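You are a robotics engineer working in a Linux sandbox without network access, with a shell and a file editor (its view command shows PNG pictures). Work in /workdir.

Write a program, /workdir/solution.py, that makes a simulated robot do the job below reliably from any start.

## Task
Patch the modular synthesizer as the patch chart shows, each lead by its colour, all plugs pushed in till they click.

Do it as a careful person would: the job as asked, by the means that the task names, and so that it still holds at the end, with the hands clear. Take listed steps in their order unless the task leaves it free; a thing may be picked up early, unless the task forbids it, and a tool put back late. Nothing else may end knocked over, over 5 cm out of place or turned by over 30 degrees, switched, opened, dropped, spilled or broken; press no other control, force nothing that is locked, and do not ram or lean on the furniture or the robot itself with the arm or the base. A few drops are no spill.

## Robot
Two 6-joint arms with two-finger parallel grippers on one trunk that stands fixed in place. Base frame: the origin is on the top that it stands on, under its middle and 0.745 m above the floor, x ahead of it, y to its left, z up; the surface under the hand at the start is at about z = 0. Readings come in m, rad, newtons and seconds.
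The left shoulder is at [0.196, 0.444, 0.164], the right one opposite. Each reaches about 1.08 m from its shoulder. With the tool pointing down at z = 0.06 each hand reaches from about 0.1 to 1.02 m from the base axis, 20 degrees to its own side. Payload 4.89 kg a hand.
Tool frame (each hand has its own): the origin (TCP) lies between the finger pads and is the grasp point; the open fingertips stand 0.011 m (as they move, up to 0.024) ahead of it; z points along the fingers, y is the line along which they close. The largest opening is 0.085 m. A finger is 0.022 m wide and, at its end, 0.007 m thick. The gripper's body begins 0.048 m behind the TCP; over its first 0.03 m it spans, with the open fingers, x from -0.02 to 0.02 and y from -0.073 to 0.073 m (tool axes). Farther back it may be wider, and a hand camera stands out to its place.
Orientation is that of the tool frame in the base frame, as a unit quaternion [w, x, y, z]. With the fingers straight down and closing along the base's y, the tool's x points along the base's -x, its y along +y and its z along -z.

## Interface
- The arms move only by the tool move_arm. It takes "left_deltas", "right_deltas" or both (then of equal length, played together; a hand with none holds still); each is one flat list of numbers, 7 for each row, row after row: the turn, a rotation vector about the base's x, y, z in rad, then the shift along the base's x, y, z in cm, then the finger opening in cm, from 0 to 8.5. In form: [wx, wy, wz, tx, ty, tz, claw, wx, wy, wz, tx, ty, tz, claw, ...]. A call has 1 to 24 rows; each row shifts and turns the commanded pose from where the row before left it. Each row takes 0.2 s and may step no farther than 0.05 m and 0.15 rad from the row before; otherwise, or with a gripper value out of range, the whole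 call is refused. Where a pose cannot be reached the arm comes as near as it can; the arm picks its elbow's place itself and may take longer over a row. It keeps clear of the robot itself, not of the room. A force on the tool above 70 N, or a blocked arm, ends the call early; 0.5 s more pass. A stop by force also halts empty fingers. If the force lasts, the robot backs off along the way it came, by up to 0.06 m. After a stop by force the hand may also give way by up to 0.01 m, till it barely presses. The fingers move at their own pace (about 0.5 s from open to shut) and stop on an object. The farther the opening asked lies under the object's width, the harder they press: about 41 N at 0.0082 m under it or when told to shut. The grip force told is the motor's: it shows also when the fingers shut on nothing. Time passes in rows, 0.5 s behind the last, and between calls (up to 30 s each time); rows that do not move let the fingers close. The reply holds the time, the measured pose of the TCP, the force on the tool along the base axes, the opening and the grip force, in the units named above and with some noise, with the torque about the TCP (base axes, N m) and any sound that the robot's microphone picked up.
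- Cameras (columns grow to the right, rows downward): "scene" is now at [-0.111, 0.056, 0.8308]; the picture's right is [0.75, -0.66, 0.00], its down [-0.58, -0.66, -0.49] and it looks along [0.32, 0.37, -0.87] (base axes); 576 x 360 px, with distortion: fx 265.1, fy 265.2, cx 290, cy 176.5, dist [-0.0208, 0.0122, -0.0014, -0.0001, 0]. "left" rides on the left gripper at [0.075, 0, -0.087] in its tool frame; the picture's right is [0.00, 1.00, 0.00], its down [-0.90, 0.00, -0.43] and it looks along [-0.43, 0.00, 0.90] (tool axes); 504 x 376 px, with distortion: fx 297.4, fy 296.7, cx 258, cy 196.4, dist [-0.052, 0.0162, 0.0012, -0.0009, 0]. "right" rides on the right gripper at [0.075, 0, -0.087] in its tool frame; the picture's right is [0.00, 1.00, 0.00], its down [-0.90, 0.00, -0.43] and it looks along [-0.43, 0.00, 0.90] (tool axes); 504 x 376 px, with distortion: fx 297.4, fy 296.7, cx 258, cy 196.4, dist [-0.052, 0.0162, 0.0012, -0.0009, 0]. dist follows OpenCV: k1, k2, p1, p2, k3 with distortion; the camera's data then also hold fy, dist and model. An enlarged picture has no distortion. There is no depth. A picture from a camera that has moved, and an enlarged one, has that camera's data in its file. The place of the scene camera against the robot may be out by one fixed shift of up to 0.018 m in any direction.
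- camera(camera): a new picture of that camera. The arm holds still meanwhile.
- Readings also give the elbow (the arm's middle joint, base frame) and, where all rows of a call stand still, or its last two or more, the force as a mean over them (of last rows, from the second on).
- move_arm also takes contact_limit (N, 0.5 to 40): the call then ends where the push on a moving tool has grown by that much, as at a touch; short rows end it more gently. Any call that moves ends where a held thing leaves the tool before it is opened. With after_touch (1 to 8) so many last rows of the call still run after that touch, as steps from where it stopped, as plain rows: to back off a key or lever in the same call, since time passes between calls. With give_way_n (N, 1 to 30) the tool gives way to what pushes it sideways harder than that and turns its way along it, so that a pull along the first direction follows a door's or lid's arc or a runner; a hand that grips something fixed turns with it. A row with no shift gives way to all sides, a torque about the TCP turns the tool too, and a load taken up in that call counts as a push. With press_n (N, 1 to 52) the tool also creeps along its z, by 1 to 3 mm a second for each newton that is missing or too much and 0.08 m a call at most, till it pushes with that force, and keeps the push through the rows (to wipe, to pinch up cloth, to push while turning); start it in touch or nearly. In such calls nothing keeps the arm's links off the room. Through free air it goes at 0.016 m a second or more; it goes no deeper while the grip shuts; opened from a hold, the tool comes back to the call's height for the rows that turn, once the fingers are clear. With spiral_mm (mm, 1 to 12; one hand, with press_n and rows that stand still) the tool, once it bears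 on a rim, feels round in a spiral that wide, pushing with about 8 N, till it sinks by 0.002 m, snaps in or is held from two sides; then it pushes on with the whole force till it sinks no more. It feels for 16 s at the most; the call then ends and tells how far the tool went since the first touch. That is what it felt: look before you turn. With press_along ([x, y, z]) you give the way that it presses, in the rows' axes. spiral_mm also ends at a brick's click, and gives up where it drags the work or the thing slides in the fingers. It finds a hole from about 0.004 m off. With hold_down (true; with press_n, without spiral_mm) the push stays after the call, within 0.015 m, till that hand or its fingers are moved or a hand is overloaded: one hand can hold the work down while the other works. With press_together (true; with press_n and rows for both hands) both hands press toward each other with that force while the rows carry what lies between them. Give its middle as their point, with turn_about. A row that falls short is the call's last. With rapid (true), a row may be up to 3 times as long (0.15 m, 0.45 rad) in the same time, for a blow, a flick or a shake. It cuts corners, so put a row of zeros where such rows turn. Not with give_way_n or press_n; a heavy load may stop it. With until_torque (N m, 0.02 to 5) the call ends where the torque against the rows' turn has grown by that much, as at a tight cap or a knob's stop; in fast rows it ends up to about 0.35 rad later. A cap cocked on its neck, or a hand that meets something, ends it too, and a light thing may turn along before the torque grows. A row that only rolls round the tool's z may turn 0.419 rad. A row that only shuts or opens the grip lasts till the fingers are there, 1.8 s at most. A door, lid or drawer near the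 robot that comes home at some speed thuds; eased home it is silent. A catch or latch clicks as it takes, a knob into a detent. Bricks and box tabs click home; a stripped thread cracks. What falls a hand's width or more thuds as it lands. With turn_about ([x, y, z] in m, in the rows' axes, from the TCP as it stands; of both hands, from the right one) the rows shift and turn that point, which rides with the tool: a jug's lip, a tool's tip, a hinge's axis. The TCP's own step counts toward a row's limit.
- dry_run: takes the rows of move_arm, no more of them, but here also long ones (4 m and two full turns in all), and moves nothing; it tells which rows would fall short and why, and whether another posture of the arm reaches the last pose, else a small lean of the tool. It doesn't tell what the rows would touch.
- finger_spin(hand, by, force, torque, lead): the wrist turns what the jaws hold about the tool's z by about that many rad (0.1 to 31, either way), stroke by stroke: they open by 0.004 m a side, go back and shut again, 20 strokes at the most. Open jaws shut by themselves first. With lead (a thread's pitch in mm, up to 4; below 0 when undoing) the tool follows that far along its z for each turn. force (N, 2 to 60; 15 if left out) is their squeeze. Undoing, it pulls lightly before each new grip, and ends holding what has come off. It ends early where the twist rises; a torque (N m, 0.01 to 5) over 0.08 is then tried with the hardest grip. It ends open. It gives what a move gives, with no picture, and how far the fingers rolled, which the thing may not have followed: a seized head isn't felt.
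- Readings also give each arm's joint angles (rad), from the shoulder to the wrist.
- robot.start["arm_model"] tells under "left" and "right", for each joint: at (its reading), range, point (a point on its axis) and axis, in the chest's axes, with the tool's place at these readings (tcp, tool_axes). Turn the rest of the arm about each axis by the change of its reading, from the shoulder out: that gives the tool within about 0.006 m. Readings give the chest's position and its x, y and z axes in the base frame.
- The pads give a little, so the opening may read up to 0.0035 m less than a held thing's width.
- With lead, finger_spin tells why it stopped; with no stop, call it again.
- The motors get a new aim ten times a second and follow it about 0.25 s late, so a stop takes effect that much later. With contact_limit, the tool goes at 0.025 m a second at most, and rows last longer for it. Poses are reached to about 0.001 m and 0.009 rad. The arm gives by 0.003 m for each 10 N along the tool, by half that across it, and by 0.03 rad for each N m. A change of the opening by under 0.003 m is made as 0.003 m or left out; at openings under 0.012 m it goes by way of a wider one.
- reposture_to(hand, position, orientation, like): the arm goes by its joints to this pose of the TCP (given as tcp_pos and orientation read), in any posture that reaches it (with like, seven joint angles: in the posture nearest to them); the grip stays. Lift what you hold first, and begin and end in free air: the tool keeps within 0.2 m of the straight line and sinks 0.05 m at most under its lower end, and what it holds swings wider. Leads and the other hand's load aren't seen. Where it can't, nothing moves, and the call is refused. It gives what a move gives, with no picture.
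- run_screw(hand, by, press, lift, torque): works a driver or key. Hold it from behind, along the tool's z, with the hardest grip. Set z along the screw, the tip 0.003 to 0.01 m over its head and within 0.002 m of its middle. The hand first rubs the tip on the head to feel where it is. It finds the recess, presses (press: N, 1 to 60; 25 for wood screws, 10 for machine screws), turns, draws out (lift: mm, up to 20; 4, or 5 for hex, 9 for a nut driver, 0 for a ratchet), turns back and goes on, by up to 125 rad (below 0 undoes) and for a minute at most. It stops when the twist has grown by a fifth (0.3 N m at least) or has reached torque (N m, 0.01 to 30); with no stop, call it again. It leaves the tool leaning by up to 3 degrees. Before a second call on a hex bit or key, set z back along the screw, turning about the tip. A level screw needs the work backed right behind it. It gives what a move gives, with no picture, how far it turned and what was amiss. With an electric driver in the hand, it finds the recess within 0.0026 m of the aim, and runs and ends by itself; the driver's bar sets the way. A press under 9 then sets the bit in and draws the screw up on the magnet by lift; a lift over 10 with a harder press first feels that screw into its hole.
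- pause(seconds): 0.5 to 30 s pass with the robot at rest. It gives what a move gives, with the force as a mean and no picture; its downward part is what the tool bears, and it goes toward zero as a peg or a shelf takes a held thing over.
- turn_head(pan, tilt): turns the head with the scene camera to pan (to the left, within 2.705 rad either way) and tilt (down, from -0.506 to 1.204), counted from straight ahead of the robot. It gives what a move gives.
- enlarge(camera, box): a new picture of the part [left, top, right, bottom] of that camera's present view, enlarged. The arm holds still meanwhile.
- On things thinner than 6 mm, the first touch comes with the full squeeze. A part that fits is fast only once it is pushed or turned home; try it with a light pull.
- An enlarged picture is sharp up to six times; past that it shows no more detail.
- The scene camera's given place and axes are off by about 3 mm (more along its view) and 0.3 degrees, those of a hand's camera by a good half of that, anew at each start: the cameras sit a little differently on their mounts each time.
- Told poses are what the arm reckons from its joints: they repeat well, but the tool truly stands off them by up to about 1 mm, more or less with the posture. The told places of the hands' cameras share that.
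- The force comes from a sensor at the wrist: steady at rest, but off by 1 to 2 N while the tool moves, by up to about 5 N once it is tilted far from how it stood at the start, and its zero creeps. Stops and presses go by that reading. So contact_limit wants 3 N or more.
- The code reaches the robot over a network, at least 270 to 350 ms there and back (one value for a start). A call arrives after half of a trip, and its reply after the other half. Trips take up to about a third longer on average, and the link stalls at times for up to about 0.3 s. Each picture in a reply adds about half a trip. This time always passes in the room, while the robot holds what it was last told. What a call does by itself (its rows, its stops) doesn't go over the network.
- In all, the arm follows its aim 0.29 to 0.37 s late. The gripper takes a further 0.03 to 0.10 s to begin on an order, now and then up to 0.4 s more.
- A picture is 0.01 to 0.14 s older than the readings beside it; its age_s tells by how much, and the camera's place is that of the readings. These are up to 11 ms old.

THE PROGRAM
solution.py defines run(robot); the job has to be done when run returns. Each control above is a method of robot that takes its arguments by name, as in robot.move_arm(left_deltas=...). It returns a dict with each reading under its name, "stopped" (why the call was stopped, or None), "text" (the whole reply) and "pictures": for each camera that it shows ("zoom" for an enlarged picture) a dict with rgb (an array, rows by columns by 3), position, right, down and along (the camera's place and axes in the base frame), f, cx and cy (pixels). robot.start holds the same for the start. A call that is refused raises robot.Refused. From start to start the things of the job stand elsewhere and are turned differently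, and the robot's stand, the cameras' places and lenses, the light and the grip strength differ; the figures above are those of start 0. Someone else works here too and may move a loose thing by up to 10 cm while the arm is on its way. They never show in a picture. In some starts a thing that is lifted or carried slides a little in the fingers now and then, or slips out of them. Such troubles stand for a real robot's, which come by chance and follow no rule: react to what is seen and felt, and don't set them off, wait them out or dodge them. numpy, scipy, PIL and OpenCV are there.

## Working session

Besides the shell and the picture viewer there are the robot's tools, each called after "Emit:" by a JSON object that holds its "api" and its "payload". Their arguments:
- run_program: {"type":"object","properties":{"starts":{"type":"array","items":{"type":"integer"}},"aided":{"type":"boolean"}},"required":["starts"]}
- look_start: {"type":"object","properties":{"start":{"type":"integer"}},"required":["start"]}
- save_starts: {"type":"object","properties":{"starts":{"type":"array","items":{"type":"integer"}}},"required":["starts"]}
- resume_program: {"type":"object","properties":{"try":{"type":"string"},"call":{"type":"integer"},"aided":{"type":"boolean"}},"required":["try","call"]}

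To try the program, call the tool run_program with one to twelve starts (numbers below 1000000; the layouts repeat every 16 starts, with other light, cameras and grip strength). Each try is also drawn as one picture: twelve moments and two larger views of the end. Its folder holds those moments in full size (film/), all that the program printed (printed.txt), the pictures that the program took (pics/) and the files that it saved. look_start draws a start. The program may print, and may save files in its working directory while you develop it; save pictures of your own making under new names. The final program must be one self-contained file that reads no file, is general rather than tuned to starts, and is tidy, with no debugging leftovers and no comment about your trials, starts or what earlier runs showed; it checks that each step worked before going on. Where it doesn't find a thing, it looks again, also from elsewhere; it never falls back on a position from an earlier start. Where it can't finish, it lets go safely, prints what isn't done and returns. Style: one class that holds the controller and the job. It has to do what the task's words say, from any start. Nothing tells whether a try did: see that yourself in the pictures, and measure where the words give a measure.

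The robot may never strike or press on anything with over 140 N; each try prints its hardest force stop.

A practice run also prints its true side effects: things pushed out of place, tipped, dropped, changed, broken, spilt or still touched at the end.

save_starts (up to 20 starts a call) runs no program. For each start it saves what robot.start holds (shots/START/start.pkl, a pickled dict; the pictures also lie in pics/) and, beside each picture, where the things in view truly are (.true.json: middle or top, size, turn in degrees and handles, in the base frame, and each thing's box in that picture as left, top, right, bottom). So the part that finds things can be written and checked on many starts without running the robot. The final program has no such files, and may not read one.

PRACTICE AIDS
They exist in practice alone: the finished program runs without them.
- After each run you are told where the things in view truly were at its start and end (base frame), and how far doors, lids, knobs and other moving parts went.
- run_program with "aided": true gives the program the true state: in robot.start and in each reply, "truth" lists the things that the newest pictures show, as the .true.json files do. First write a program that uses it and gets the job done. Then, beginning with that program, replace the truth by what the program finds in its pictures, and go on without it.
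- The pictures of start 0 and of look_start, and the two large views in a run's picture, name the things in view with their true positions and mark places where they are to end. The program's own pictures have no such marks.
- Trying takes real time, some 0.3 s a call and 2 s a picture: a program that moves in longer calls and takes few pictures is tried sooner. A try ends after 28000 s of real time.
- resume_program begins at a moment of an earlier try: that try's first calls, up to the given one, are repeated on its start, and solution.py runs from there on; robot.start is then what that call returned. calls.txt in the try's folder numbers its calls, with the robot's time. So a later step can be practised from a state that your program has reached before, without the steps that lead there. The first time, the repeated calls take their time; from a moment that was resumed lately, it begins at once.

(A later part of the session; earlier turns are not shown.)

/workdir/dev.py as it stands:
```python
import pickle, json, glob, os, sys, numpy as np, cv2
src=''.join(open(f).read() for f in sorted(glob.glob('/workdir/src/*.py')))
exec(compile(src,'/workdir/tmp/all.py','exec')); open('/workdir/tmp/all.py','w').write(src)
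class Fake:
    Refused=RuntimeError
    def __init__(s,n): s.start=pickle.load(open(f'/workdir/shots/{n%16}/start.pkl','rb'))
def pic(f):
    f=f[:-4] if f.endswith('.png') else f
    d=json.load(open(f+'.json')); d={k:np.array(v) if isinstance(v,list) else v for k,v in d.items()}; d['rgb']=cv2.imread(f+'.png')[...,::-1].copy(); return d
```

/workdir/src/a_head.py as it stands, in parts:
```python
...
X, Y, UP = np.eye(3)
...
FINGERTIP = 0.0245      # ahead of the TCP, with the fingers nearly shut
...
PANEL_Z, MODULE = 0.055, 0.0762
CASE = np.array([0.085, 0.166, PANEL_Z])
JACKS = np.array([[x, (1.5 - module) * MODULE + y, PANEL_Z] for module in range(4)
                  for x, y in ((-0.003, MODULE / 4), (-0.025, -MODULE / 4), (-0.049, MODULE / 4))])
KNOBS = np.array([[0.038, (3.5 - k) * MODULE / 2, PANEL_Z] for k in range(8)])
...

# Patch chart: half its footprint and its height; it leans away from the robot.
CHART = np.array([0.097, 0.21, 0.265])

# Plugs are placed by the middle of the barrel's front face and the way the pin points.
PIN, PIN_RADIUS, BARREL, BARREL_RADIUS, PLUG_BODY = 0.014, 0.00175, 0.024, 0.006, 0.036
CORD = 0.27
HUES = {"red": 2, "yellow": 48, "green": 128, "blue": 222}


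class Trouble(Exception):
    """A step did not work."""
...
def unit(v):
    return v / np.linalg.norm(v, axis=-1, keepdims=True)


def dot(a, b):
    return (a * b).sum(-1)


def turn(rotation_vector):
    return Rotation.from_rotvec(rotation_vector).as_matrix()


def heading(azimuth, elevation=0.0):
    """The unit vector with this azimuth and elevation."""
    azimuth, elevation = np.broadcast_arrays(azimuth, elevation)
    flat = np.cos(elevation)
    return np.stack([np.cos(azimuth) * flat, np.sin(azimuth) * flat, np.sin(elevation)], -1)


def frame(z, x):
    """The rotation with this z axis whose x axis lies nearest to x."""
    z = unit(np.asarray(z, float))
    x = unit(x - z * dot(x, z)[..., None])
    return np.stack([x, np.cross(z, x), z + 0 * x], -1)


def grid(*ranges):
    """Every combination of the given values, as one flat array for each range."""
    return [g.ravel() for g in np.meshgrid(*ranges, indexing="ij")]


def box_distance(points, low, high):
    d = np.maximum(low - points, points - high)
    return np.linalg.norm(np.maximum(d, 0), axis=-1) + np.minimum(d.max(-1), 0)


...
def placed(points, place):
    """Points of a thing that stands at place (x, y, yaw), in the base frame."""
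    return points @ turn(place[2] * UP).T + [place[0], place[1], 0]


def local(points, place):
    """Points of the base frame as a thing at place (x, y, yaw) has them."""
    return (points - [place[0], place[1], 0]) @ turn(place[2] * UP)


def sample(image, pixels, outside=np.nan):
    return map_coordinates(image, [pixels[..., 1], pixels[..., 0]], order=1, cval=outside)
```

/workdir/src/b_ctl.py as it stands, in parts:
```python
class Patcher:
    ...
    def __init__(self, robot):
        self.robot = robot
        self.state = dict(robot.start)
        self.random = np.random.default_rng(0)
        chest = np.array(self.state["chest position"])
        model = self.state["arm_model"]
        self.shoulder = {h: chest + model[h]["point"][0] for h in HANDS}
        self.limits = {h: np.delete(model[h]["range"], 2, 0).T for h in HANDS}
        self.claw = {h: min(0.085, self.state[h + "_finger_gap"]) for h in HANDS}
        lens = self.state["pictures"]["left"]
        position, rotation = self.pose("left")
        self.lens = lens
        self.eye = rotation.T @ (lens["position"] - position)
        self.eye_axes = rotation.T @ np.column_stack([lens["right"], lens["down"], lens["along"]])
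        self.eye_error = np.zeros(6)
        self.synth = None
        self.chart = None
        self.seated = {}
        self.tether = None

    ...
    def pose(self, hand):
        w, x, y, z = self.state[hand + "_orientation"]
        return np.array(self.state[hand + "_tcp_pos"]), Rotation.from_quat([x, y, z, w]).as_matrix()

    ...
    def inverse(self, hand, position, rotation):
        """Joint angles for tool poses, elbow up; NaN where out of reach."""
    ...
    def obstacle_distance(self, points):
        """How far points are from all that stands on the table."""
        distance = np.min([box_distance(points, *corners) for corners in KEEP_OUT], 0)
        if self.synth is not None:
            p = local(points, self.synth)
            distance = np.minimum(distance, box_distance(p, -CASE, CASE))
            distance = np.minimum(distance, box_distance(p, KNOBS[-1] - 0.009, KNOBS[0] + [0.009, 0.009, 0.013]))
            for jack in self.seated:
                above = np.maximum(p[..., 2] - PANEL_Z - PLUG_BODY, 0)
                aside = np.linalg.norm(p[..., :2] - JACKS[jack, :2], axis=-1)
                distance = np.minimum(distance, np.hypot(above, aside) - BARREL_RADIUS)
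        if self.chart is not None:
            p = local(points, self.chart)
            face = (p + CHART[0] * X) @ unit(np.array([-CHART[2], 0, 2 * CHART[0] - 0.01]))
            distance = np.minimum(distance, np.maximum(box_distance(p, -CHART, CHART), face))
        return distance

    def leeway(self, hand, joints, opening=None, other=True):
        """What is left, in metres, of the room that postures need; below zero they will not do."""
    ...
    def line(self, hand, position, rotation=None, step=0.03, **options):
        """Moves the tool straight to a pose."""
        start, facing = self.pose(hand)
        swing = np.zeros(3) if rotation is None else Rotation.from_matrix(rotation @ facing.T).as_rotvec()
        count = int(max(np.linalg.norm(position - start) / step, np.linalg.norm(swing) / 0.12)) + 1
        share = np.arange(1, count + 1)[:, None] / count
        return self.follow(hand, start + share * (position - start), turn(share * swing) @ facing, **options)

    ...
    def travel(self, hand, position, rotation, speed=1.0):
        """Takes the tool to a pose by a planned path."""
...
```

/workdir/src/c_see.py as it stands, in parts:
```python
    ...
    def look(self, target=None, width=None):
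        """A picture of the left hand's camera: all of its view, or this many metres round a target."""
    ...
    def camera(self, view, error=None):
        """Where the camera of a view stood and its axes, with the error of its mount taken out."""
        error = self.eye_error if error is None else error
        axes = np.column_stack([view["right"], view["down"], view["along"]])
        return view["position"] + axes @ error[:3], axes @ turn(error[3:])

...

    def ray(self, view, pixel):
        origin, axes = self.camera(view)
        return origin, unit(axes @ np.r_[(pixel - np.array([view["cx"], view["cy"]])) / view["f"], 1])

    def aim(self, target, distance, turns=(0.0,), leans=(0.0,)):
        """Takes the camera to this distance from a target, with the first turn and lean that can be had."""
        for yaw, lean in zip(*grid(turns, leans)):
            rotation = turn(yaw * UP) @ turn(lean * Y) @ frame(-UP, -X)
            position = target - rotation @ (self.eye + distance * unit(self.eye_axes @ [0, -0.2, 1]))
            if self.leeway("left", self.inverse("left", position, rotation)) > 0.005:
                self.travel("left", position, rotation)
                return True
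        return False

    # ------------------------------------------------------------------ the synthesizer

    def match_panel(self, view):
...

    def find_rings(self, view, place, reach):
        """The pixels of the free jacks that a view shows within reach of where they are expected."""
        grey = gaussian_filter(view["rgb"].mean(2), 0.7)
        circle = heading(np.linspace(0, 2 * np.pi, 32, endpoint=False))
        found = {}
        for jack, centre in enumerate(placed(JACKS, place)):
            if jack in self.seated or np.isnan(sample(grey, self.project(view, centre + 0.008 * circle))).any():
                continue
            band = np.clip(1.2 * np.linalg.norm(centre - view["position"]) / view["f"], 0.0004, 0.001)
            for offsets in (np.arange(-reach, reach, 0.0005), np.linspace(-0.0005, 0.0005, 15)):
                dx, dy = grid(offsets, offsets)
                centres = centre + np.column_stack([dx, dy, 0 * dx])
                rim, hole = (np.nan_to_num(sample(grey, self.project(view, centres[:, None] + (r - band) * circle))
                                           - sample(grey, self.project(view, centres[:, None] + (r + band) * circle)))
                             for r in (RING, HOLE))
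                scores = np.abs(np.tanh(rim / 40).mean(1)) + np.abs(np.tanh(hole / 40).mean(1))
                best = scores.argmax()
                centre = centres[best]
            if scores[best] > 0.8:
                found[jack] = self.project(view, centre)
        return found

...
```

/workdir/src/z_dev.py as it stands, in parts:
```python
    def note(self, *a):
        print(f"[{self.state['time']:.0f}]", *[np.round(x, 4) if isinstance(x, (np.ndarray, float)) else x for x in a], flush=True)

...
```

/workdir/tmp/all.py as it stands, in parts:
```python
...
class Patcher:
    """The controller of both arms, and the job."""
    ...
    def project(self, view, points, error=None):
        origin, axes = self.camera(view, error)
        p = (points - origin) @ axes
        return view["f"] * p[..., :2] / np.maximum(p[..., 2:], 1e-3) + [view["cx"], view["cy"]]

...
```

View /workdir/tmp/a.png

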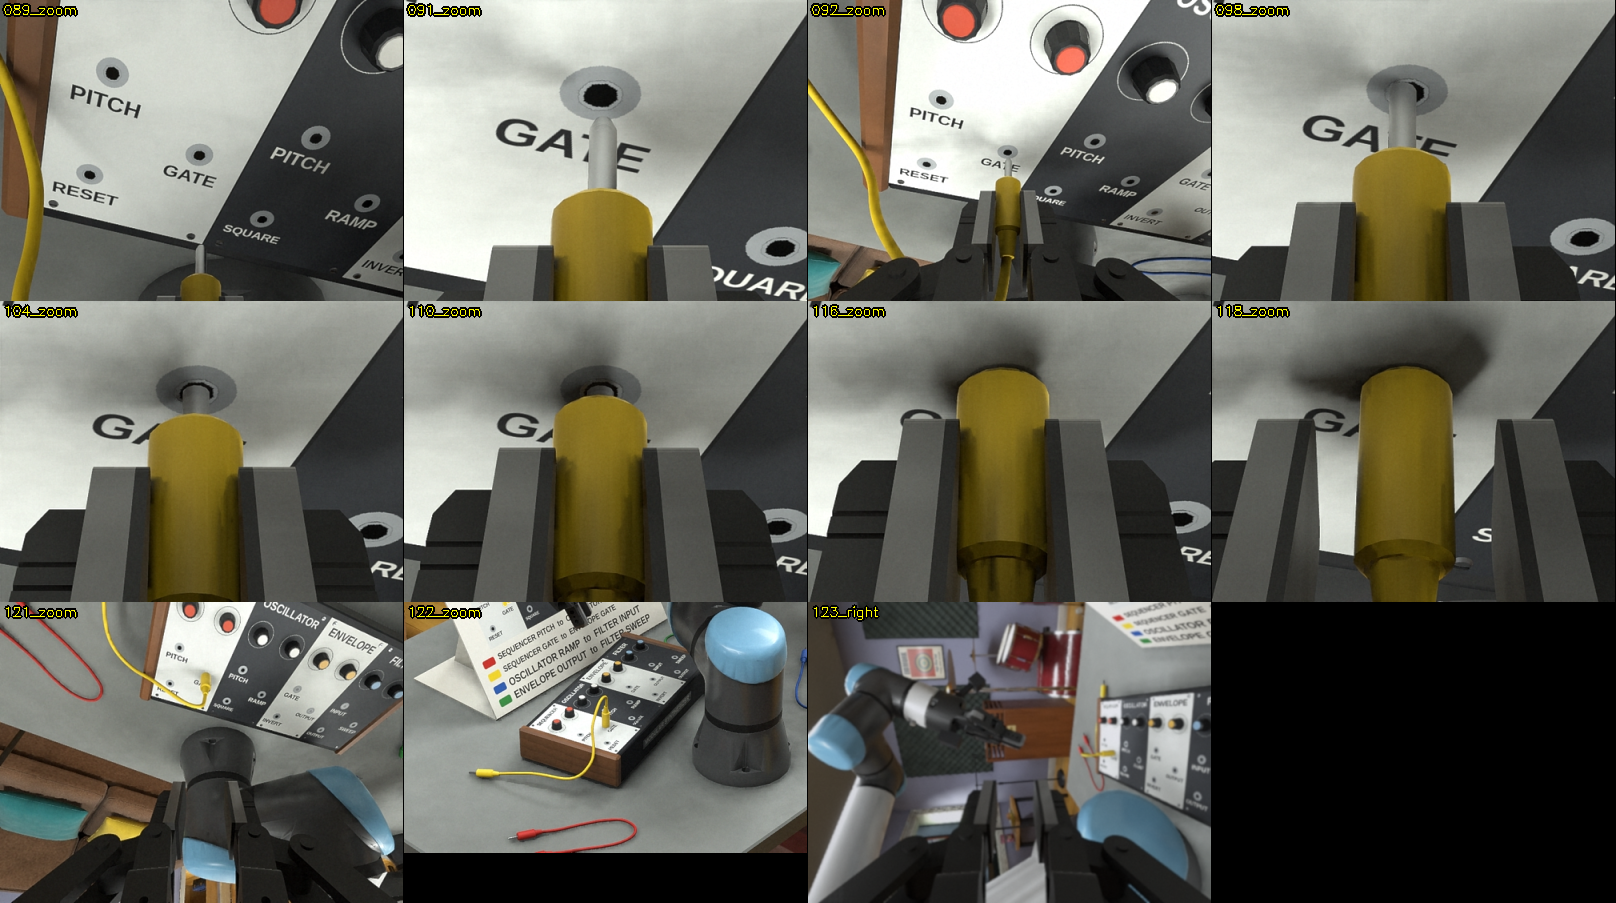

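```bash
cd /workdir; cat > tmp/chart.py <<'E'
import sys; sys.path.insert(0,'/workdir')
from dev import *
def und(p):
    K=np.array([[p['f'],0,p['cx']],[0,p['fy'],p['cy']],[0,0,1]]);K2=K.copy();K2[1,1]=K2[0,0]
    return dict(p,rgb=cv2.undistort(p['rgb'],K,np.array(p['dist']),None,K2))
if __name__=='__main__':
  ims=[]
  for s in (2,8):
    f=Fake(s);c=Patcher(f);p=und(f.start['pictures']['left'])
    t=[t for t in json.load(open(f'shots/{s}/pics/000_left.true.json'))['things'] if t['name']=='patch chart'][0]
    pl=[*t['centre'][:2],np.radians(t['yaw']+90)]
    up=heading(0,np.radians(55))
    a,b=np.meshgrid(np.arange(0.34,-0.02,-0.0006),np.arange(0.23,-0.23,-0.0006),indexing='ij')
    P=np.array([-0.0965,0,0.003])+a[...,None]*up+b[...,None]*Y
    u=c.project(p,placed(P,pl)).astype(np.float32)
    ims.append(cv2.remap(p['rgb'],u[...,0],u[...,1],cv2.INTER_CUBIC))
  cv2.imwrite('tmp/a.png',np.hstack(ims)[...,::-1])
E
python3 tmp/chart.py
```

```text
(no output)
```

View /workdir/tmp/a.png

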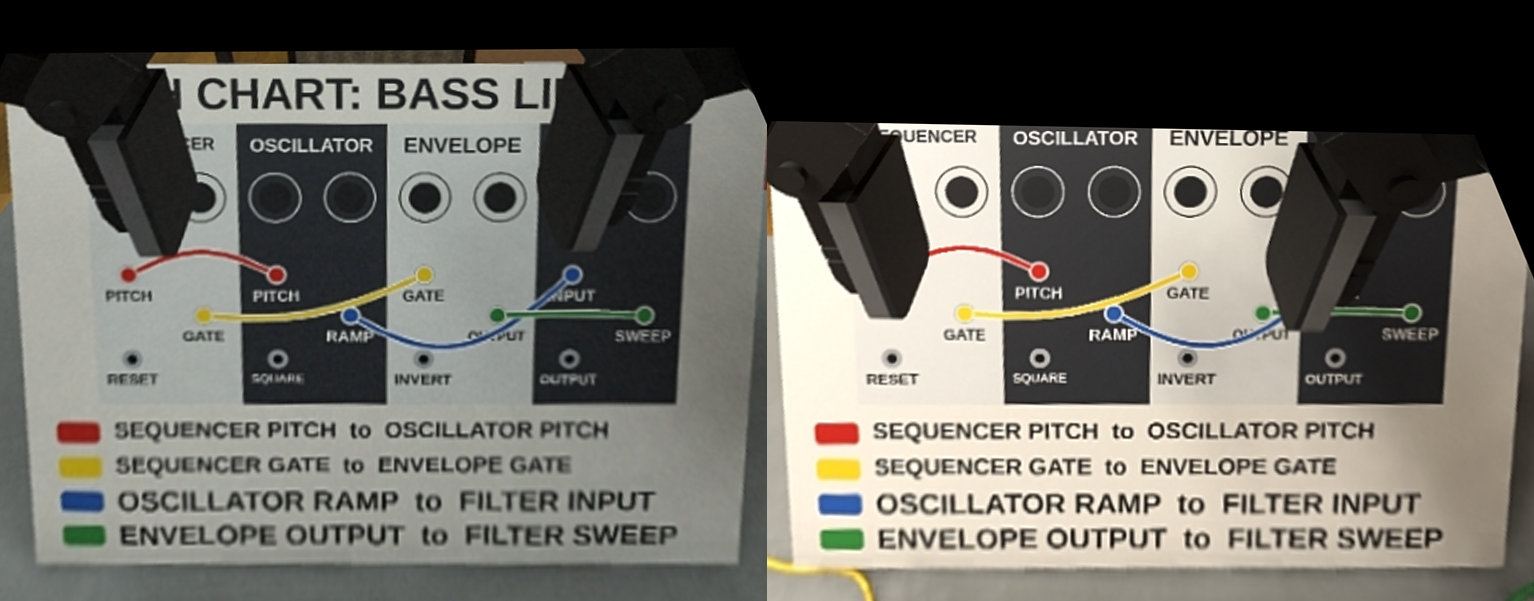

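```bash
cd /workdir; cat > tmp/chart2.py <<'E'
import sys; sys.path.insert(0,'/workdir');sys.path.insert(0,'/workdir/tmp')
from dev import *
from chart import und
D={2:{0:(128,274),3:(277,274),6:(424,274),9:(572,274),1:(203,316),4:(350,315),7:(497,315),10:(644,315),2:(132,358),5:(277,358),8:(423,358),11:(569,358)},
   8:{3:(1038,271),6:(1189,271),1:(964,314),4:(1114,313),7:(1263,313),10:(1412,313),2:(891,358),5:(1039,358),8:(1187,358),11:(1334,358)}}
EX={2:[(78,432),(80,467),(82,502),(84,536),(37,562),(737,565),(150,63),(565,63),(237,125),(244,403),(691,125),(677,404),(275,197)]}
obs=[]
for s in (2,8):
    f=Fake(s);c=Patcher(f);p=und(f.start['pictures']['left'])
    t=[t for t in json.load(open(f'shots/{s}/pics/000_left.true.json'))['things'] if t['name']=='patch chart'][0]
    pl=[*t['centre'][:2],np.radians(t['yaw']+90)]
    def px(u,v,s=s,p=p,pl=pl):
        u-=767*(s==8); return c.project(p,placed(np.array([-0.0965,0,0.003])+(0.34-v*0.0006)*heading(0,np.radians(55))+(0.23-u*0.0006)*Y,pl))
    obs.append((p,pl,list(D[s]),np.array([px(*v) for v in D[s].values()]),[px(*v) for v in EX.get(s,[])]))
def pts(x,J): return np.array([x[0],x[1],x[2]])+x[4]*(J[...,:1]*heading(0,x[3])+J[...,1:2]*Y)
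def res(x): return np.concatenate([(c.project(p,placed(pts(x,JACKS[j]),np.array(pl)+[0,0,x[5+i]]))-u).ravel() for i,(p,pl,j,u,e) in enumerate(obs)])
s=least_squares(res,[0,0,0.16,1,1.15,0,0]);print(s.x,np.degrees(s.x[3]),s.fun.std())
p,pl,j,u,e=obs[0];pl=np.array(pl)+[0,0,s.x[5]]
for q in e:
    r=least_squares(lambda J:c.project(p,placed(pts(s.x,J),pl))-q,[0,0.]);print(r.x,pts(s.x,r.x))
E
python3 tmp/chart2.py
```

```text
[ 0.0056 -0.0012  0.1516  1.0477  1.1682 -0.0002 -0.0002] 60.03124989125918 0.9470267422890852
[-0.0904  0.1617] [-0.0471  0.1877  0.0602]
[-0.1103  0.1617] [-0.0588  0.1876  0.04  ]
[-0.1305  0.1616] [-0.0705  0.1876  0.0196]
[-0.1503  0.1616] [-0.0821  0.1875 -0.0005]
[-0.1657  0.1877] [-0.0911  0.218  -0.0161]
[-0.1674 -0.1903] [-0.0921 -0.2236 -0.0178]
[0.1047 0.1163] [0.0667 0.1346 0.2576]
[ 0.1047 -0.0881] [ 0.0667 -0.1042  0.2576]
[0.0737 0.0742] [0.0486 0.0854 0.2262]
[-0.0741  0.0739] [-0.0376  0.0851  0.0767]
[ 0.0737 -0.1519] [ 0.0486 -0.1787  0.2263]
[-0.0746 -0.1529] [-0.0379 -0.1799  0.0762]
[0.0369 0.0558] [0.0271 0.064  0.1889]
```

```bash
cd /workdir; cat > tmp/hue.py <<'E'
import sys; sys.path.insert(0,'/workdir');sys.path.insert(0,'/workdir/tmp')
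from dev import *
from chart import und
import collections
S=collections.defaultdict(list)
for s in range(16):
    f=Fake(s);c=Patcher(f)
    for cam in('left','right'):
        p=und(f.start['pictures'][cam]);hsv=cv2.cvtColor(p['rgb'].astype(np.float32)/255,cv2.COLOR_RGB2HSV)
        g=p['rgb'][(hsv[...,1]<0.22)&(hsv[...,2]>0.25)&(hsv[...,2]<0.9)].astype(float);w=np.median(g/g.mean(1,keepdims=True),0)
        if cam=='left': print(s,w.round(2),end=' ')
        hs2=cv2.cvtColor((p['rgb']/w/255).astype(np.float32),cv2.COLOR_RGB2HSV)
        for t in json.load(open(f'shots/{s}/pics/000_{cam}.true.json'))['things']:
            if 'jack plug' in t['name'] and 'box' in t:
                l,tp,r,b=np.clip(t['box'],0,None);pp=hs2[tp:b,l:r].reshape(-1,3);pp=pp[(pp[:,1]>0.4)&(pp[:,2]>0.15)]
                if len(pp)>40: pp[:,0]=(pp[:,0]+30)%360-30;S[t['name']].append(np.median(pp,0))
print()
for k,v in S.items(): print(k,len(v),np.min(v,0),np.median(v,0),np.max(v,0))
E
python3 tmp/hue.py
```

```text
0 [0.93 1.01 1.05] 1 [0.99 1.   1.  ] 2 [0.99 1.02 0.99] 3 [0.94 1.   1.06] 4 [0.99 1.02 0.99] 5 [1.01 1.03 0.96] 6 [1.   1.02 0.98] 7 [1.06 1.   0.94] 8 [1.05 1.01 0.94] 9 [1.02 1.01 0.97] 10 [1.03 0.99 0.97] 11 [1.02 1.02 0.96] 12 [1.07 1.   0.93] 13 [1.03 1.   0.96] 14 [1.   0.99 1.01] 15 [0.98 1.01 1.01] 
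red jack plug 10 [1.0037 0.6497 0.5613] [1.6258 0.6913 0.6631] [1.9076 0.7184 0.7262]
yellow jack plug 31 [47.1654  0.5384  0.6684] [48.1127  0.6605  0.8264] [55.643   0.7458  0.9882]
blue jack plug 4 [221.3561   0.6052   0.4069] [221.729    0.6393   0.4521] [222.3424   0.6489   0.5903]
green jack plug 22 [125.3631   0.4283   0.3142] [127.292    0.4906   0.3889] [129.0913   0.5238   0.5775]
```

```bash
cd /workdir; python3 - <<'E'
s=open('src/a_head.py').read()
s=s.replace('''# Patch chart: half its footprint and its height; it leans away from the robot.
CHART = np.array([0.097, 0.21, 0.265])
''','''# Patch chart: half its footprint and its height. Its face leans away from the robot and
# bears a drawing of the panel, with a legend of the leads' colours below that.
CHART = np.array([0.097, 0.21, 0.265])
CHART_LEAN, DRAWING_SCALE, DRAWING_MIDDLE = np.radians(60), 1.113, np.array([-0.002, 0, 0.164])
LEGEND = np.array([[-0.0904 - 0.02 * row, 0.1617, 0] for row in range(4)])
''').replace('''PIN, PIN_RADIUS, BARREL, BARREL_RADIUS, PLUG_BODY = 0.014, 0.00175, 0.024, 0.006, 0.036
CORD = 0.27
HUES = {"red": 2, "yellow": 48, "green": 128, "blue": 222}
''','''PIN, BARREL, BARREL_RADIUS, PLUG_BODY = 0.014, 0.024, 0.006, 0.036
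BARREL_RIMS = np.array([[0, 0.0051], [0.0009, 0.006], [0.0231, 0.006], [0.024, 0.0051]])    # (behind the front, radius)
SLEEVE_RIMS = np.array([[0.024, 0.0042], [0.036, 0.0027]])
# Each colour's hue and tolerance in degrees, and the mix of R, G and B that tells it from any grey.
COLOURS = {"red": (1, 14, (1, -0.5, -0.5)), "yellow": (53, 13, (0.5, 0.5, -1)),
           "green": (127, 28, (-0.5, 1, -0.5)), "blue": (223, 16, (-0.5, -0.5, 1))}
# The grip for plugging in: the angle between tool and plug, the place on the barrel, the fingers' overlap.
PLUG_GRIP = (np.radians(25), 0.019, 0.008)
''')
open('src/a_head.py','w').write(s)
s=open('src/b_ctl.py').read()
s=s.replace("unit(np.array([-CHART[2], 0, 2 * CHART[0] - 0.01]))","heading(np.pi, np.pi / 2 - CHART_LEAN)")
s=s.replace("        self.synth = None\n","        self.white = np.ones(3)\n        self.synth = None\n")
open('src/b_ctl.py','w').write(s)
s=open('src/c_see.py').read()
a=s.index("    # ------------------------------------------------------------------ the synthesizer"); b=s.index("    def find_rings")
s=s[:a]+'''    def set_white(self, view):
        """Takes the camera's colour cast from the grey things in a view."""
        rgb = view["rgb"].reshape(-1, 3).astype(float)
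        top = rgb.max(1)
        grey = rgb[(top > 60) & (top < 230) & (rgb.min(1) > 0.78 * top)]
        if len(grey) > 1000:
            self.white = np.median(grey / grey.mean(1, keepdims=True), 0)

    def tint(self, view, colour):
        """How surely each pixel of a view has a lead's colour, from 0 to 1."""
        if colour not in view:
            rgb = cv2.GaussianBlur((view["rgb"] / (255 * self.white)).astype(np.float32), (0, 0), 0.6)
            hue, saturation, value = cv2.split(cv2.cvtColor(rgb, cv2.COLOR_RGB2HSV))
            middle, tolerance, _ = COLOURS[colour]
            view[colour] = (np.clip((tolerance - np.abs((hue - middle + 180) % 360 - 180)) / 4, 0, 1)
                            * np.clip((saturation - 0.26) / 0.14, 0, 1) * np.clip((value - 0.05) / 0.05, 0, 1))
        return view[colour]

    # ------------------------------------------------------------------ the synthesizer and its chart

    @staticmethod
    def drawn(points):
        """Where the chart's drawing has points of the panel, in the chart's frame."""
        return DRAWING_MIDDLE + DRAWING_SCALE * (points[:, :1] * heading(0, CHART_LEAN) + points[:, 1:2] * Y)

    def match_modules(self, view, on_chart):
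        """Finds the light and dark modules, on the panel or in the chart's drawing: the score and the place."""
        def pattern(cell):
            u, v = grid(np.arange(-0.08 + cell / 2, 0.08, cell), np.arange(-0.17 + cell / 2, 0.17, cell))
            points = np.column_stack([u, v, np.full(len(u), PANEL_Z)])
            shade = np.where(np.floor(v / MODULE) % 2 == 1, 1.0, 0.2)
            shade[np.linalg.norm(points[:, None] - KNOBS, axis=-1).min(1) < 0.008] = 0.2
            shade[(np.abs(v) > 2 * MODULE) | (np.abs(u) > 0.074)] = 1.0 if on_chart else 0.3
            return self.drawn(points) if on_chart else points, unit(shade - shade.mean())

        def scores(points, shade, middles, yaw):
            seen = sample(grey, self.project(view, placed(points, (0, 0, yaw)) + middles[:, None] * [1, 1, 0]))
            inside = np.isfinite(seen)
            seen = np.nan_to_num(seen - np.nansum(seen, 1, keepdims=True) / np.maximum(inside.sum(1, keepdims=True), 1))
            return seen @ shade / (np.linalg.norm(seen, axis=1) + 1.0)

        grey = gaussian_filter(view["rgb"].mean(2), 1.5)
        rows, columns = grey.shape
        origin, rays = self.ray(view, np.column_stack(grid(np.arange(0.15 * columns, 0.85 * columns, 8),
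                                                           np.arange(0.1 * rows, 0.85 * rows, 8))))
        rays = rays[rays[:, 2] < -0.3]
        middles = origin + rays * ((DRAWING_MIDDLE[2] if on_chart else PANEL_Z) - origin[2]) / rays[:, 2:]
        yaws = np.radians(np.arange(-48, 49, 8))
        for cell, step in ((0.0132, 0.003), (0.004, 0.0007), (0.003, 0)):
            table = np.array([scores(*pattern(cell), middles, yaw) for yaw in yaws])
            best_yaw, best = np.unravel_index(table.argmax(), table.shape)
            place = np.r_[middles[best, :2], yaws[best_yaw]]
            offsets = step * np.arange(-4, 5)
            middles, yaws = middles[best] + np.column_stack(grid(offsets, offsets, [0])), place[2] + 8 * offsets
        return table.max(), place

    def read_chart(self, view, place):
        """The chart's leads in the legend's order, each as its colour and two jacks; None if unclear."""
        offsets = np.arange(-0.004, 0.0041, 0.001)
        shifts = np.column_stack(grid(offsets, offsets, [0]))
        disc = np.vstack([r * heading(np.linspace(0, 2 * np.pi, 8, endpoint=False)) for r in (0.0012, 0.0028)])

        def cover(spots, colour):
            points = (spots[:, None, None] + shifts[:, None] + disc).reshape(-1, 3)
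            seen = sample(self.tint(view, colour), self.project(view, placed(self.drawn(points), place)), 0)
            return seen.reshape(len(spots), len(shifts), -1).mean(-1)

        dots = np.array([cover(JACKS, colour) for colour in COLOURS])
        dots = dots[..., dots.max(0).sum(0).argmax()] > 0.55
        rows = np.array([cover(LEGEND, colour).mean(1) for colour in COLOURS])
        order = rows.argmax(0)
        if (dots.sum(1) != 2).any() or dots.sum(0).max() > 1 or len(set(order)) < len(COLOURS) or rows.max(0).min() < 0.4:
            return None
        return [(list(COLOURS)[k], np.flatnonzero(dots[k]).tolist()) for k in order]

'''+s[b:]
s=s.replace('''    def ray(self, view, pixel):
        origin, axes = self.camera(view)
        return origin, unit(axes @ np.r_[(pixel - np.array([view["cx"], view["cy"]])) / view["f"], 1])
''','''    def ray(self, view, pixels):
        origin, axes = self.camera(view)
        return origin, unit((pixels - np.array([view["cx"], view["cy"]])) / view["f"] @ axes[:, :2].T + axes[:, 2])
''').replace('''            if self.leeway("left", self.inverse("left", position, rotation)) > 0.005:
                self.travel("left", position, rotation)
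                return True
''','''            if self.leeway("left", self.inverse("left", position, rotation)) > 0.005:
                try:
                    self.travel("left", position, rotation)
                    return True
                except NoWay:
                    continue
''')
open('src/c_see.py','w').write(s)
E
cat > src/d_plug.py <<'E'
    # ------------------------------------------------------------------ seeing plugs

    def plug_score(self, views, colour, fronts, axes):
        """How well plugs at these poses fit the coloured shapes in the views; 1 is perfect."""
        inside = [(s, w) for s in (2, 7, 12, 17, 22) for w in (-4.3, 0, 4.3)] + [(s, 0) for s in (27, 30, 33)]
        outside = [(s, w) for s in (2, 12, 22) for w in (-8, 8)] + [(s, w) for s in (30, 35) for w in (-5.5, 5.5)]
        outside += [(s, w) for s in (-5, -9) for w in (-3, 0, 3)]
        back, aside = 0.001 * np.array(inside + outside).T[..., None]
        weights = np.r_[np.full(len(inside), 1 / len(inside)), np.full(len(outside), -1 / len(outside))]
        total = 0
        for view in views:
            across = unit(np.cross(axes, fronts - view["position"]))
            points = fronts[:, None] - back * axes[:, None] + aside * across[:, None]
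            total += sample(self.tint(view, colour), self.project(view, points), 0) @ weights
        return total / len(views)

    def outline(self, view, front, axis):
        """Points on a plug's outline in a view, and the outward directions there in the picture."""
        sight = unit(front - BARREL / 2 * axis - view["position"])
        across = unit(np.cross(axis, sight))
        ends = self.project(view, np.array([front - BARREL * axis, front, front + 0.005 * across]))
        forward = unit(ends[1] - ends[0])
        sideways = unit(ends[2] - ends[1] - forward * dot(ends[2] - ends[1], forward))
        circle = heading(np.linspace(0, 2 * np.pi, 96, endpoint=False))[:, :2] @ [across, np.cross(axis, across)]
        rims = np.vstack([front - s * axis + r * circle for s, r in BARREL_RIMS])
        angles = np.radians([25, 35, 45, 55, 65, 75, 108, 116, 124] + [5, 15] * int(dot(axis, sight) > 0))
        angles = np.r_[angles, -angles][:, None]
        normals = np.cos(angles) * forward + np.sin(angles) * sideways
        points = rims[(normals @ self.project(view, rims).T).argmax(1)]
        sides = [(s, BARREL_RADIUS) for s in np.arange(0.002, 0.0225, 0.002)]
        sides += [(s, np.interp(s, *SLEEVE_RIMS.T)) for s in (0.03, 0.0315, 0.033, 0.0345)]
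        return (np.vstack([points] + [front - s * axis + sign * r * across for s, r in sides for sign in (1, -1)]),
                np.vstack([normals] + [sideways, -sideways] * len(sides)))

    def find_edges(self, view, colour, points, normals, reach):
        """Where the colour ends near outline points: the pixels, and which of them were found."""
        scale = view["f"] / np.linalg.norm(points[0] - view["position"])
        offsets = np.linspace(-1, 1, 41) * max(reach * scale, 2.5)
        pixels = self.project(view, points)
        lines = pixels[:, None] + offsets[:, None] * normals[:, None]
        chroma = gaussian_filter((view["rgb"] / self.white) @ COLOURS[colour][2], 0.8)
        step = 0.7 * normals[:, None]
        fall = np.nan_to_num(sample(chroma, lines - step) - sample(chroma, lines + step))
        fall *= sample(self.tint(view, colour), lines - 3 * step, 0) > 0.3
        peak = fall.max(1, keepdims=True)
        weight = np.maximum(fall - 0.7 * peak, 0) * (np.abs(offsets - offsets[fall.argmax(1), None]) < 2) + 1e-9
        found = (peak[:, 0] > 3) & (np.abs(fall.argmax(1) - 20) < 20)
        return pixels + (weight @ offsets / weight.sum(1))[:, None] * normals, found

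    def behind_pads(self, view, points):
        """Which points of a held plug's outline the finger pads hide."""
        position, rotation = self.pose("left")
        sights = points[:, None] + np.linspace(0, 0.04, 21)[:, None] * unit(view["position"] - points)[:, None]
        x, y, z = np.moveaxis((sights - position) @ rotation, -1, 0)
        return ((np.abs(x) < 0.0125) & (np.abs(y) > 0.005) & (z < FINGERTIP + 0.001)).any(1)

    def fit_plug(self, views, colour, front, axis, shifts, turns, held=False):
        """Refines a plug's pose; shifts and turns hold, as rows, how far it may well be off. Gives the score too."""
        def moved(p):
            middle = front - BARREL / 2 * axis + p[..., :3] @ shifts
            pointing = turn(p[..., 3:] @ turns) @ axis
            return middle + BARREL / 2 * pointing, pointing

        best = np.zeros(6)
        for spread in (1.2, 0.8, 0.5, 0.3, 0.2, 0.1):
            tries = np.vstack([best, best + spread * self.random.normal(size=(500, 6))])
            best = tries[(self.plug_score(views, colour, *moved(tries)) - 0.008 * dot(tries, tries)).argmax()]
        for reach in (0.002, 0.001, 0.0006):
            here, pointing = moved(best)
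            matches = []
            for view in views:
                points, normals = self.outline(view, here, pointing)
                edges, found = self.find_edges(view, colour, points, normals, reach)
                if held:
                    found &= ~self.behind_pads(view, points)
                body = (points[found] - here) @ turn(best[3:] @ turns)
                noise = 0.4 + (0.00003 if held else 0.0003) * view["f"] / np.linalg.norm(here - view["position"])
                matches.append((view, body, normals[found] / noise, edges[found]))

            def residuals(p):
                origin, rotation = moved(p)[0], turn(p[3:] @ turns)
                return np.concatenate([dot(self.project(view, origin + body @ rotation.T) - edges, normals)
                                       for view, body, normals, edges in matches] + [p])

            best = least_squares(residuals, best, loss="soft_l1").x
        front, axis = moved(best)
        return self.plug_score(views, colour, front[None], axis[None])[0], front, axis

    def support(self, points):
        """The height of what lies under points: the panel or the table."""
        return PANEL_Z * (np.abs(local(points, self.synth))[..., :2] < CASE[:2]).all(-1)

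    def spot_plugs(self, views, colour):
        """The loose plugs of a colour in the first view, placed with the help of the others; the likeliest first."""
        view = views[0]
        mask = cv2.morphologyEx((self.tint(view, colour) > 0.5).astype(np.uint8), cv2.MORPH_CLOSE, np.ones((2, 2)))
        scale = view["f"] / view["position"][2]
        for jack in (j for j, c in self.seated.items() if c == colour):
            foot, top = self.project(view, placed(JACKS[jack] + [0 * UP, 0.028 * UP], self.synth)).astype(int)
            cv2.line(mask, foot.tolist(), top.tolist(), 0, int(0.02 * scale) + 1)
        thickness = cv2.GaussianBlur(cv2.distanceTransform(mask, cv2.DIST_L2, 5), (0, 0), 0.002 * scale)
        found = []
        for _ in range(40):
            row, column = np.unravel_index(thickness.argmax(), thickness.shape)
            radius = thickness[row, column]
            if radius < 0.0018 * scale:
                break
            cv2.circle(thickness, (int(column), int(row)), int(max(3.5 * radius, 0.016 * scale)), 0, -1)
            origin, ray = self.ray(view, np.array([column, row]))
            heights = BARREL_RADIUS + (np.arange(0, 0.13, 0.005) if len(views) > 1 else np.array([0, PANEL_Z]))
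            middles = origin + ray * (heights[:, None] - origin[2]) / min(ray[2], -0.1)
            aloft = middles[:, 2] - BARREL_RADIUS - self.support(middles)
            possible = (aloft > -0.001) & (aloft < (0.2 if len(views) > 1 else 0.001))
            possible &= (self.obstacle_distance(middles) > 0) & (box_distance(middles, *BENCH) < 0)
            if not possible.any():
                continue
            tilts = np.radians([0, -25, 25, -50] if len(views) > 1 else [0])
            k, azimuth, tilt, slide = grid(np.flatnonzero(possible), np.radians(np.arange(0, 360, 12)), tilts,
                                           (-0.004, 0, 0.004))
            axes = heading(azimuth, tilt)
            fronts = middles[k] + (BARREL / 2 + slide[:, None]) * axes
            scores = self.plug_score(views, colour, fronts, axes)
            best = (scores - 0.5 * aloft[k] - 0.05 * np.abs(tilt)).argmax()
            if scores[best] > 0.45:
                found.append((scores[best], fronts[best], axes[best]))
        return sorted(found, key=lambda plug: -plug[0])

    def held_plug(self, colour, front, axis):
        """Measures the plug in the left hand, given its expected pose in the tool frame."""
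        position, rotation = self.pose("left")
        view = self.look(position + rotation @ (front - 0.012 * axis), 0.075)
        shifts = np.diag([0.003, 0.0004, 0.003]) @ rotation.T
        turns = np.diag([0.01, 0.1, 0.01]) @ rotation.T
        score, seen, pointing = self.fit_plug([view], colour, position + rotation @ front, rotation @ axis,
                                              shifts, turns, held=True)
        seen, pointing = (seen - position) @ rotation, pointing @ rotation
        self.note("held", score, seen * 1000, "moved", (seen - front) * 1000,
                  np.degrees(np.arctan2(pointing[0], pointing[2])), np.degrees(np.arctan2(axis[0], axis[2])))
        if score < 0.6:
            raise Trouble(f"the {colour} plug is not in the fingers as it should be")
        return seen, pointing

E
sed -i 's/^KEEP_OUT = .*/&\nBENCH = np.array([[-0.1, -0.1, -1], [0.7, 0.95, 1]])     # where a lead can lie/' src/a_head.py
cat > tmp/t1.py <<'E'
import sys,time; sys.path.insert(0,'/workdir');sys.path.insert(0,'/workdir/tmp')
from dev import *
from chart import und
for s in (1,2,6,8,10,12,13,15):
    f=Fake(s);c=Patcher(f);p=und(f.start['pictures']['left']);c.set_white(p)
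    T=json.load(open(f'shots/{s}/pics/000_left.true.json'))['things']
    t0=time.time();sc,pl=c.match_modules(p,True);t1=time.time();s2,p2=c.match_modules(p,False)
    g=lambda n:[np.r_[t['centre'][:2],np.radians(t['yaw']+90)] for t in T if t['name']==n][0]
    print(s,round(t1-t0,1),round(sc,2),(pl-g('patch chart')).round(3),round(s2,2),(p2-g('modular synthesizer')).round(3),c.read_chart(p,pl))
    c.synth=g('modular synthesizer');c.chart=g('patch chart')
    print('   ',[(col,round(a[0],2),(a[1]-0.011*a[2]).round(3).tolist()) for col in COLOURS for a in c.spot_plugs([p],col)])
c=Patcher(Fake(6));c.eye_error=np.array([0.2981,-0.28,-1.5,0.4637,0.8461,-2.2751])/1000
ims=[]
for n,fr,ax,held in (('010_start6/pics/043_zoom',[0.3144,0.804,0.006],heading(np.radians(93)),0),('011_start6/pics/091_zoom',[0.2151,0.5555,0.074],-UP,1),('011_start6/pics/118_zoom',[0.2151,0.5555,0.055],-UP,0)):
    v=pic('runs/'+n);R=np.column_stack([v['right'],v['down'],v['along']])@c.eye_axes.T;P=v['position']-R@c.eye;c.pose=lambda h:(P,R)
    t0=time.time();r=c.fit_plug([v],'yellow',np.array(fr),ax,np.diag([0.003,0.0004 if held else 0.003,0.003])@R.T,np.diag([0.01,0.1,0.01] if held else [.1,.1,.1])@R.T,held);print(r,time.time()-t0)
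    pts,nn=c.outline(v,r[1],r[2]);e,fo=c.find_edges(v,'yellow',pts,nn,0.0006)
    if held: fo&=~c.behind_pads(v,pts)
    im=cv2.resize(v['rgb'],None,fx=2,fy=2)[...,::-1].copy()
    for a,b,k in zip(c.project(v,pts),e,fo):
        cv2.circle(im,(a*2+.5).round().astype(int).tolist(),2,(255,0,0) if k else (255,255,0),-1)
    print(dot(e-c.project(v,pts),nn)[fo].round(1))
    ims.append(im[:,300:720])
cv2.imwrite('tmp/a.png',np.hstack(ims))
E
python3 tmp/t1.py
```

```text
1 1.1 0.75 [ 0.008 -0.003 -0.064] 0.92 [ 0.001 -0.     0.006] None
    [('red', np.float64(0.86), [0.472, 0.665, 0.006]), ('red', np.float64(0.59), [0.631, 0.531, 0.006]), ('red', np.float64(0.48), [0.62, 0.66, 0.006]), ('yellow', np.float64(0.71), [0.314, 0.722, 0.006]), ('yellow', np.float64(0.71), [0.361, 0.747, 0.006]), ('yellow', np.float64(0.6), [0.346, 0.597, 0.006]), ('yellow', np.float64(0.6), [0.37, 0.73, 0.006]), ('yellow', np.float64(0.6), [0.322, 0.71, 0.006]), ('yellow', np.float64(0.55), [0.383, 0.704, 0.006]), ('yellow', np.float64(0.55), [0.392, 0.644, 0.006]), ('yellow', np.float64(0.54), [0.609, 0.446, 0.006]), ('yellow', np.float64(0.54), [0.338, 0.669, 0.006]), ('yellow', np.float64(0.54), [0.636, 0.395, 0.006]), ('yellow', np.float64(0.54), [0.34, 0.66, 0.006]), ('yellow', np.float64(0.5), [0.335, 0.684, 0.006]), ('yellow', np.float64(0.49), [0.344, 0.604, 0.006]), ('yellow', np.float64(0.48), [0.388, 0.678, 0.006]), ('blue', np.float64(0.94), [0.296, 0.181, 0.006])]
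2 1.1 0.79 [-0.001 -0.002  0.012] 0.53 [ 0.046 -0.004 -0.002] [('red', [0, 3]), ('yellow', [1, 6]), ('blue', [4, 9]), ('green', [7, 10])]
    [('red', np.float64(0.77), [0.496, 0.678, 0.006]), ('yellow', np.float64(0.87), [0.349, 0.758, 0.006]), ('yellow', np.float64(0.85), [0.401, 0.752, 0.006]), ('yellow', np.float64(0.63), [0.335, 0.621, 0.006]), ('yellow', np.float64(0.52), [0.39, 0.632, 0.006]), ('yellow', np.float64(0.5), [0.391, 0.637, 0.006]), ('yellow', np.float64(0.47), [0.334, 0.632, 0.006]), ('yellow', np.float64(0.46), [0.344, 0.705, 0.006]), ('yellow', np.float64(0.46), [0.384, 0.613, 0.006])]
6 1.1 0.43 [-0.083  0.189 -0.005] 0.66 [ 0.041  0.01  -0.031] None
    [('red', np.float64(0.67), [0.681, 0.405, 0.006]), ('red', np.float64(0.6), [0.671, 0.554, 0.006]), ('yellow', np.float64(0.82), [0.368, 0.794, 0.006]), ('yellow', np.float64(0.64), [0.319, 0.779, 0.006]), ('yellow', np.float64(0.64), [0.317, 0.797, 0.006]), ('yellow', np.float64(0.58), [0.332, 0.646, 0.006]), ('yellow', np.float64(0.57), [0.323, 0.659, 0.006]), ('yellow', np.float64(0.57), [0.618, 0.48, 0.006]), ('yellow', np.float64(0.56), [0.376, 0.669, 0.006]), ('yellow', np.float64(0.55), [0.352, 0.64, 0.006]), ('yellow', np.float64(0.52), [0.371, 0.65, 0.006]), ('yellow', np.float64(0.52), [0.367, 0.805, 0.006]), ('yellow', np.float64(0.5), [0.377, 0.682, 0.006]), ('yellow', np.float64(0.49), [0.369, 0.772, 0.006]), ('yellow', np.float64(0.45), [0.32, 0.761, 0.006])]
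8 1.1 0.66 [ 0.002  0.001 -0.018] 0.67 [0.366 0.226 0.412] None
    [('red', np.float64(0.77), [0.515, 0.679, 0.006]), ('red', np.float64(0.68), [0.668, 0.551, 0.006]), ('yellow', np.float64(0.69), [0.438, 0.769, 0.006]), ('yellow', np.float64(0.68), [0.443, 0.763, 0.006]), ('yellow', np.float64(0.61), [0.395, 0.743, 0.006]), ('yellow', np.float64(0.6), [0.388, 0.753, 0.006]), ('yellow', np.float64(0.54), [0.673, 0.402, 0.006]), ('yellow', np.float64(0.52), [0.449, 0.75, 0.006]), ('yellow', np.float64(0.5), [0.401, 0.729, 0.006]), ('yellow', np.float64(0.49), [0.42, 0.612, 0.006]), ('yellow', np.float64(0.46), [0.391, 0.629, 0.006]), ('yellow', np.float64(0.46), [0.647, 0.449, 0.006]), ('green', np.float64(0.87), [0.384, 0.192, 0.006]), ('green', np.float64(0.74), [0.433, 0.174, 0.006]), ('green', np.float64(0.69), [0.43, 0.167, 0.006]), ('green', np.float64(0.62), [0.391, 0.206, 0.006]), ('green', np.float64(0.53), [0.381, 0.186, 0.006])]
10 1.0 0.58 [-0.015 -0.     0.091] 0.83 [-0.001  0.     0.   ] None
    [('red', np.float64(0.73), [0.451, 0.785, 0.006]), ('red', np.float64(0.69), [0.656, 0.081, 0.006]), ('red', np.float64(0.65), [0.656, 0.124, 0.006]), ('red', np.float64(0.56), [0.614, 0.837, 0.006]), ('yellow', np.float64(0.88), [0.255, 0.749, 0.006]), ('yellow', np.float64(0.86), [0.305, 0.737, 0.006]), ('yellow', np.float64(0.73), [0.426, 0.758, 0.006]), ('yellow', np.float64(0.63), [0.304, 0.69, 0.006]), ('yellow', np.float64(0.56), [0.63, 0.552, 0.006]), ('yellow', np.float64(0.52), [0.601, 0.593, 0.006]), ('yellow', np.float64(0.51), [0.241, 0.702, 0.006]), ('yellow', np.float64(0.47), [0.298, 0.708, 0.006]), ('yellow', np.float64(0.45), [0.229, 0.687, 0.006]), ('green', np.float64(0.85), [0.324, 0.215, 0.006]), ('blue', np.float64(0.59), [0.64, 0.406, 0.006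])]
12 1.0 0.64 [0.003 0.001 0.001] 0.66 [ 0.047  0.014 -0.012] None
    [('red', np.float64(0.62), [0.681, 0.479, 0.006]), ('red', np.float64(0.49), [0.657, 0.614, 0.006]), ('yellow', np.float64(0.75), [0.349, 0.722, 0.006]), ('yellow', np.float64(0.74), [0.3, 0.707, 0.006]), ('yellow', np.float64(0.62), [0.344, 0.569, 0.006]), ('yellow', np.float64(0.6), [0.362, 0.565, 0.006]), ('yellow', np.float64(0.55), [0.356, 0.7, 0.006]), ('yellow', np.float64(0.55), [0.308, 0.681, 0.006]), ('yellow', np.float64(0.54), [0.378, 0.571, 0.006]), ('yellow', np.float64(0.53), [0.383, 0.615, 0.006]), ('yellow', np.float64(0.53), [0.386, 0.593, 0.006]), ('yellow', np.float64(0.53), [0.385, 0.602, 0.006]), ('yellow', np.float64(0.48), [0.663, 0.404, 0.006]), ('yellow', np.float64(0.48), [0.327, 0.606, 0.006]), ('yellow', np.float64(0.48), [0.329, 0.592, 0.006]), ('yellow', np.float64(0.48), [0.313, 0.659, 0.006]), ('yellow', np.float64(0.46), [0.316, 0.647, 0.006]), ('yellow', np.float64(0.46), [0.366, 0.667, 0.006])]
13 1.1 0.41 [-0.104  0.185  0.033] 0.82 [0.003 0.001 0.012] None
    [('red', np.float64(0.5), [0.217, 0.724, 0.006]), ('yellow', np.float64(0.83), [0.371, 0.686, 0.006]), ('yellow', np.float64(0.78), [0.424, 0.685, 0.006]), ('yellow', np.float64(0.6), [0.414, 0.541, 0.006]), ('yellow', np.float64(0.59), [0.37, 0.543, 0.006]), ('yellow', np.float64(0.58), [0.379, 0.535, 0.006]), ('yellow', np.float64(0.58), [0.397, 0.531, 0.006]), ('yellow', np.float64(0.56), [0.423, 0.565, 0.006]), ('yellow', np.float64(0.55), [0.37, 0.667, 0.006]), ('yellow', np.float64(0.51), [0.422, 0.664, 0.006]), ('yellow', np.float64(0.51), [0.42, 0.549, 0.006]), ('yellow', np.float64(0.5), [0.662, 0.498, 0.006]), ('yellow', np.float64(0.48), [0.369, 0.634, 0.006]), ('yellow', np.float64(0.48), [0.364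, 0.56, 0.006]), ('yellow', np.float64(0.46), [0.421, 0.622, 0.006]), ('blue', np.float64(0.48), [0.68, 0.367, 0.006])]
15 1.1 0.53 [ 0.    -0.003  0.004] 0.8 [ 0.003 -0.001 -0.001] None
    [('red', np.float64(0.95), [0.28, 0.678, 0.006]), ('yellow', np.float64(0.76), [0.486, 0.778, 0.006]), ('yellow', np.float64(0.7), [0.441, 0.752, 0.006]), ('yellow', np.float64(0.64), [0.527, 0.63, 0.006]), ('yellow', np.float64(0.62), [0.669, 0.348, 0.006]), ('yellow', np.float64(0.62), [0.516, 0.631, 0.006]), ('yellow', np.float64(0.58), [0.495, 0.762, 0.006]), ('yellow', np.float64(0.57), [0.449, 0.736, 0.006]), ('yellow', np.float64(0.54), [0.547, 0.678, 0.006]), ('yellow', np.float64(0.51), [0.663, 0.418, 0.006]), ('yellow', np.float64(0.5), [0.554, 0.653, 0.006]), ('yellow', np.float64(0.5), [0.496, 0.653, 0.006]), ('yellow', np.float64(0.48), [0.467, 0.705, 0.006]), ('yellow', np.float64(0.47), [0.537, 0.693, 0.006])]
(np.float64(1.0), array([0.3145, 0.803 , 0.0052]), array([-0.0523,  0.9978, -0.041 ])) 0.039551496505737305
[ 0.9  0.2 -0.3 -0.5 -0.5 -0.4  0.   0.5  1.2  0.8  0.4 -0.4 -0.4 -0.4 -0.3  0.1  0.6  1.2 -0.2 -0.2 -0.2 -0.2 -0.2 -0.2 -0.2 -0.3 -0.3 -0.3 -0.3 -0.3 -0.3 -0.3 -0.3 -0.3 -0.3 -0.3 -0.4 -0.4 -0.3
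 -0.4  0.2  0.2  0.1  0.1 -0.  -0.1]
(np.float64(-0.20833333333333334), array([0.2099, 0.551 , 0.0791]), array([-0.0114, -0.0097, -0.9999])) 0.041464805603027344
[ 1. -3.]
(np.float64(0.9444444444444444), array([0.2115, 0.5528, 0.053 ]), array([-0.0409, -0.0125, -0.9991])) 0.04211831092834473
[-1.  -0.1 -0.3  0.3  1.1  0.6  4.1  4.5  3.2 -1.3 -2.2 -0.9 -0.5 -0.4  0.4  1.4  1.5 -0.9  0.2  2.7 -1.3 -1.6  1.4  2.7  1.4  2.1  2.   1.8  2.   1.4  2.1  0.3 -3.4 -0.2 -3.3 -1.1 -2.6 -1.1 -2.1
 -1.8 -0.1 -1.1  0.4 -1.8 -0. ]
```

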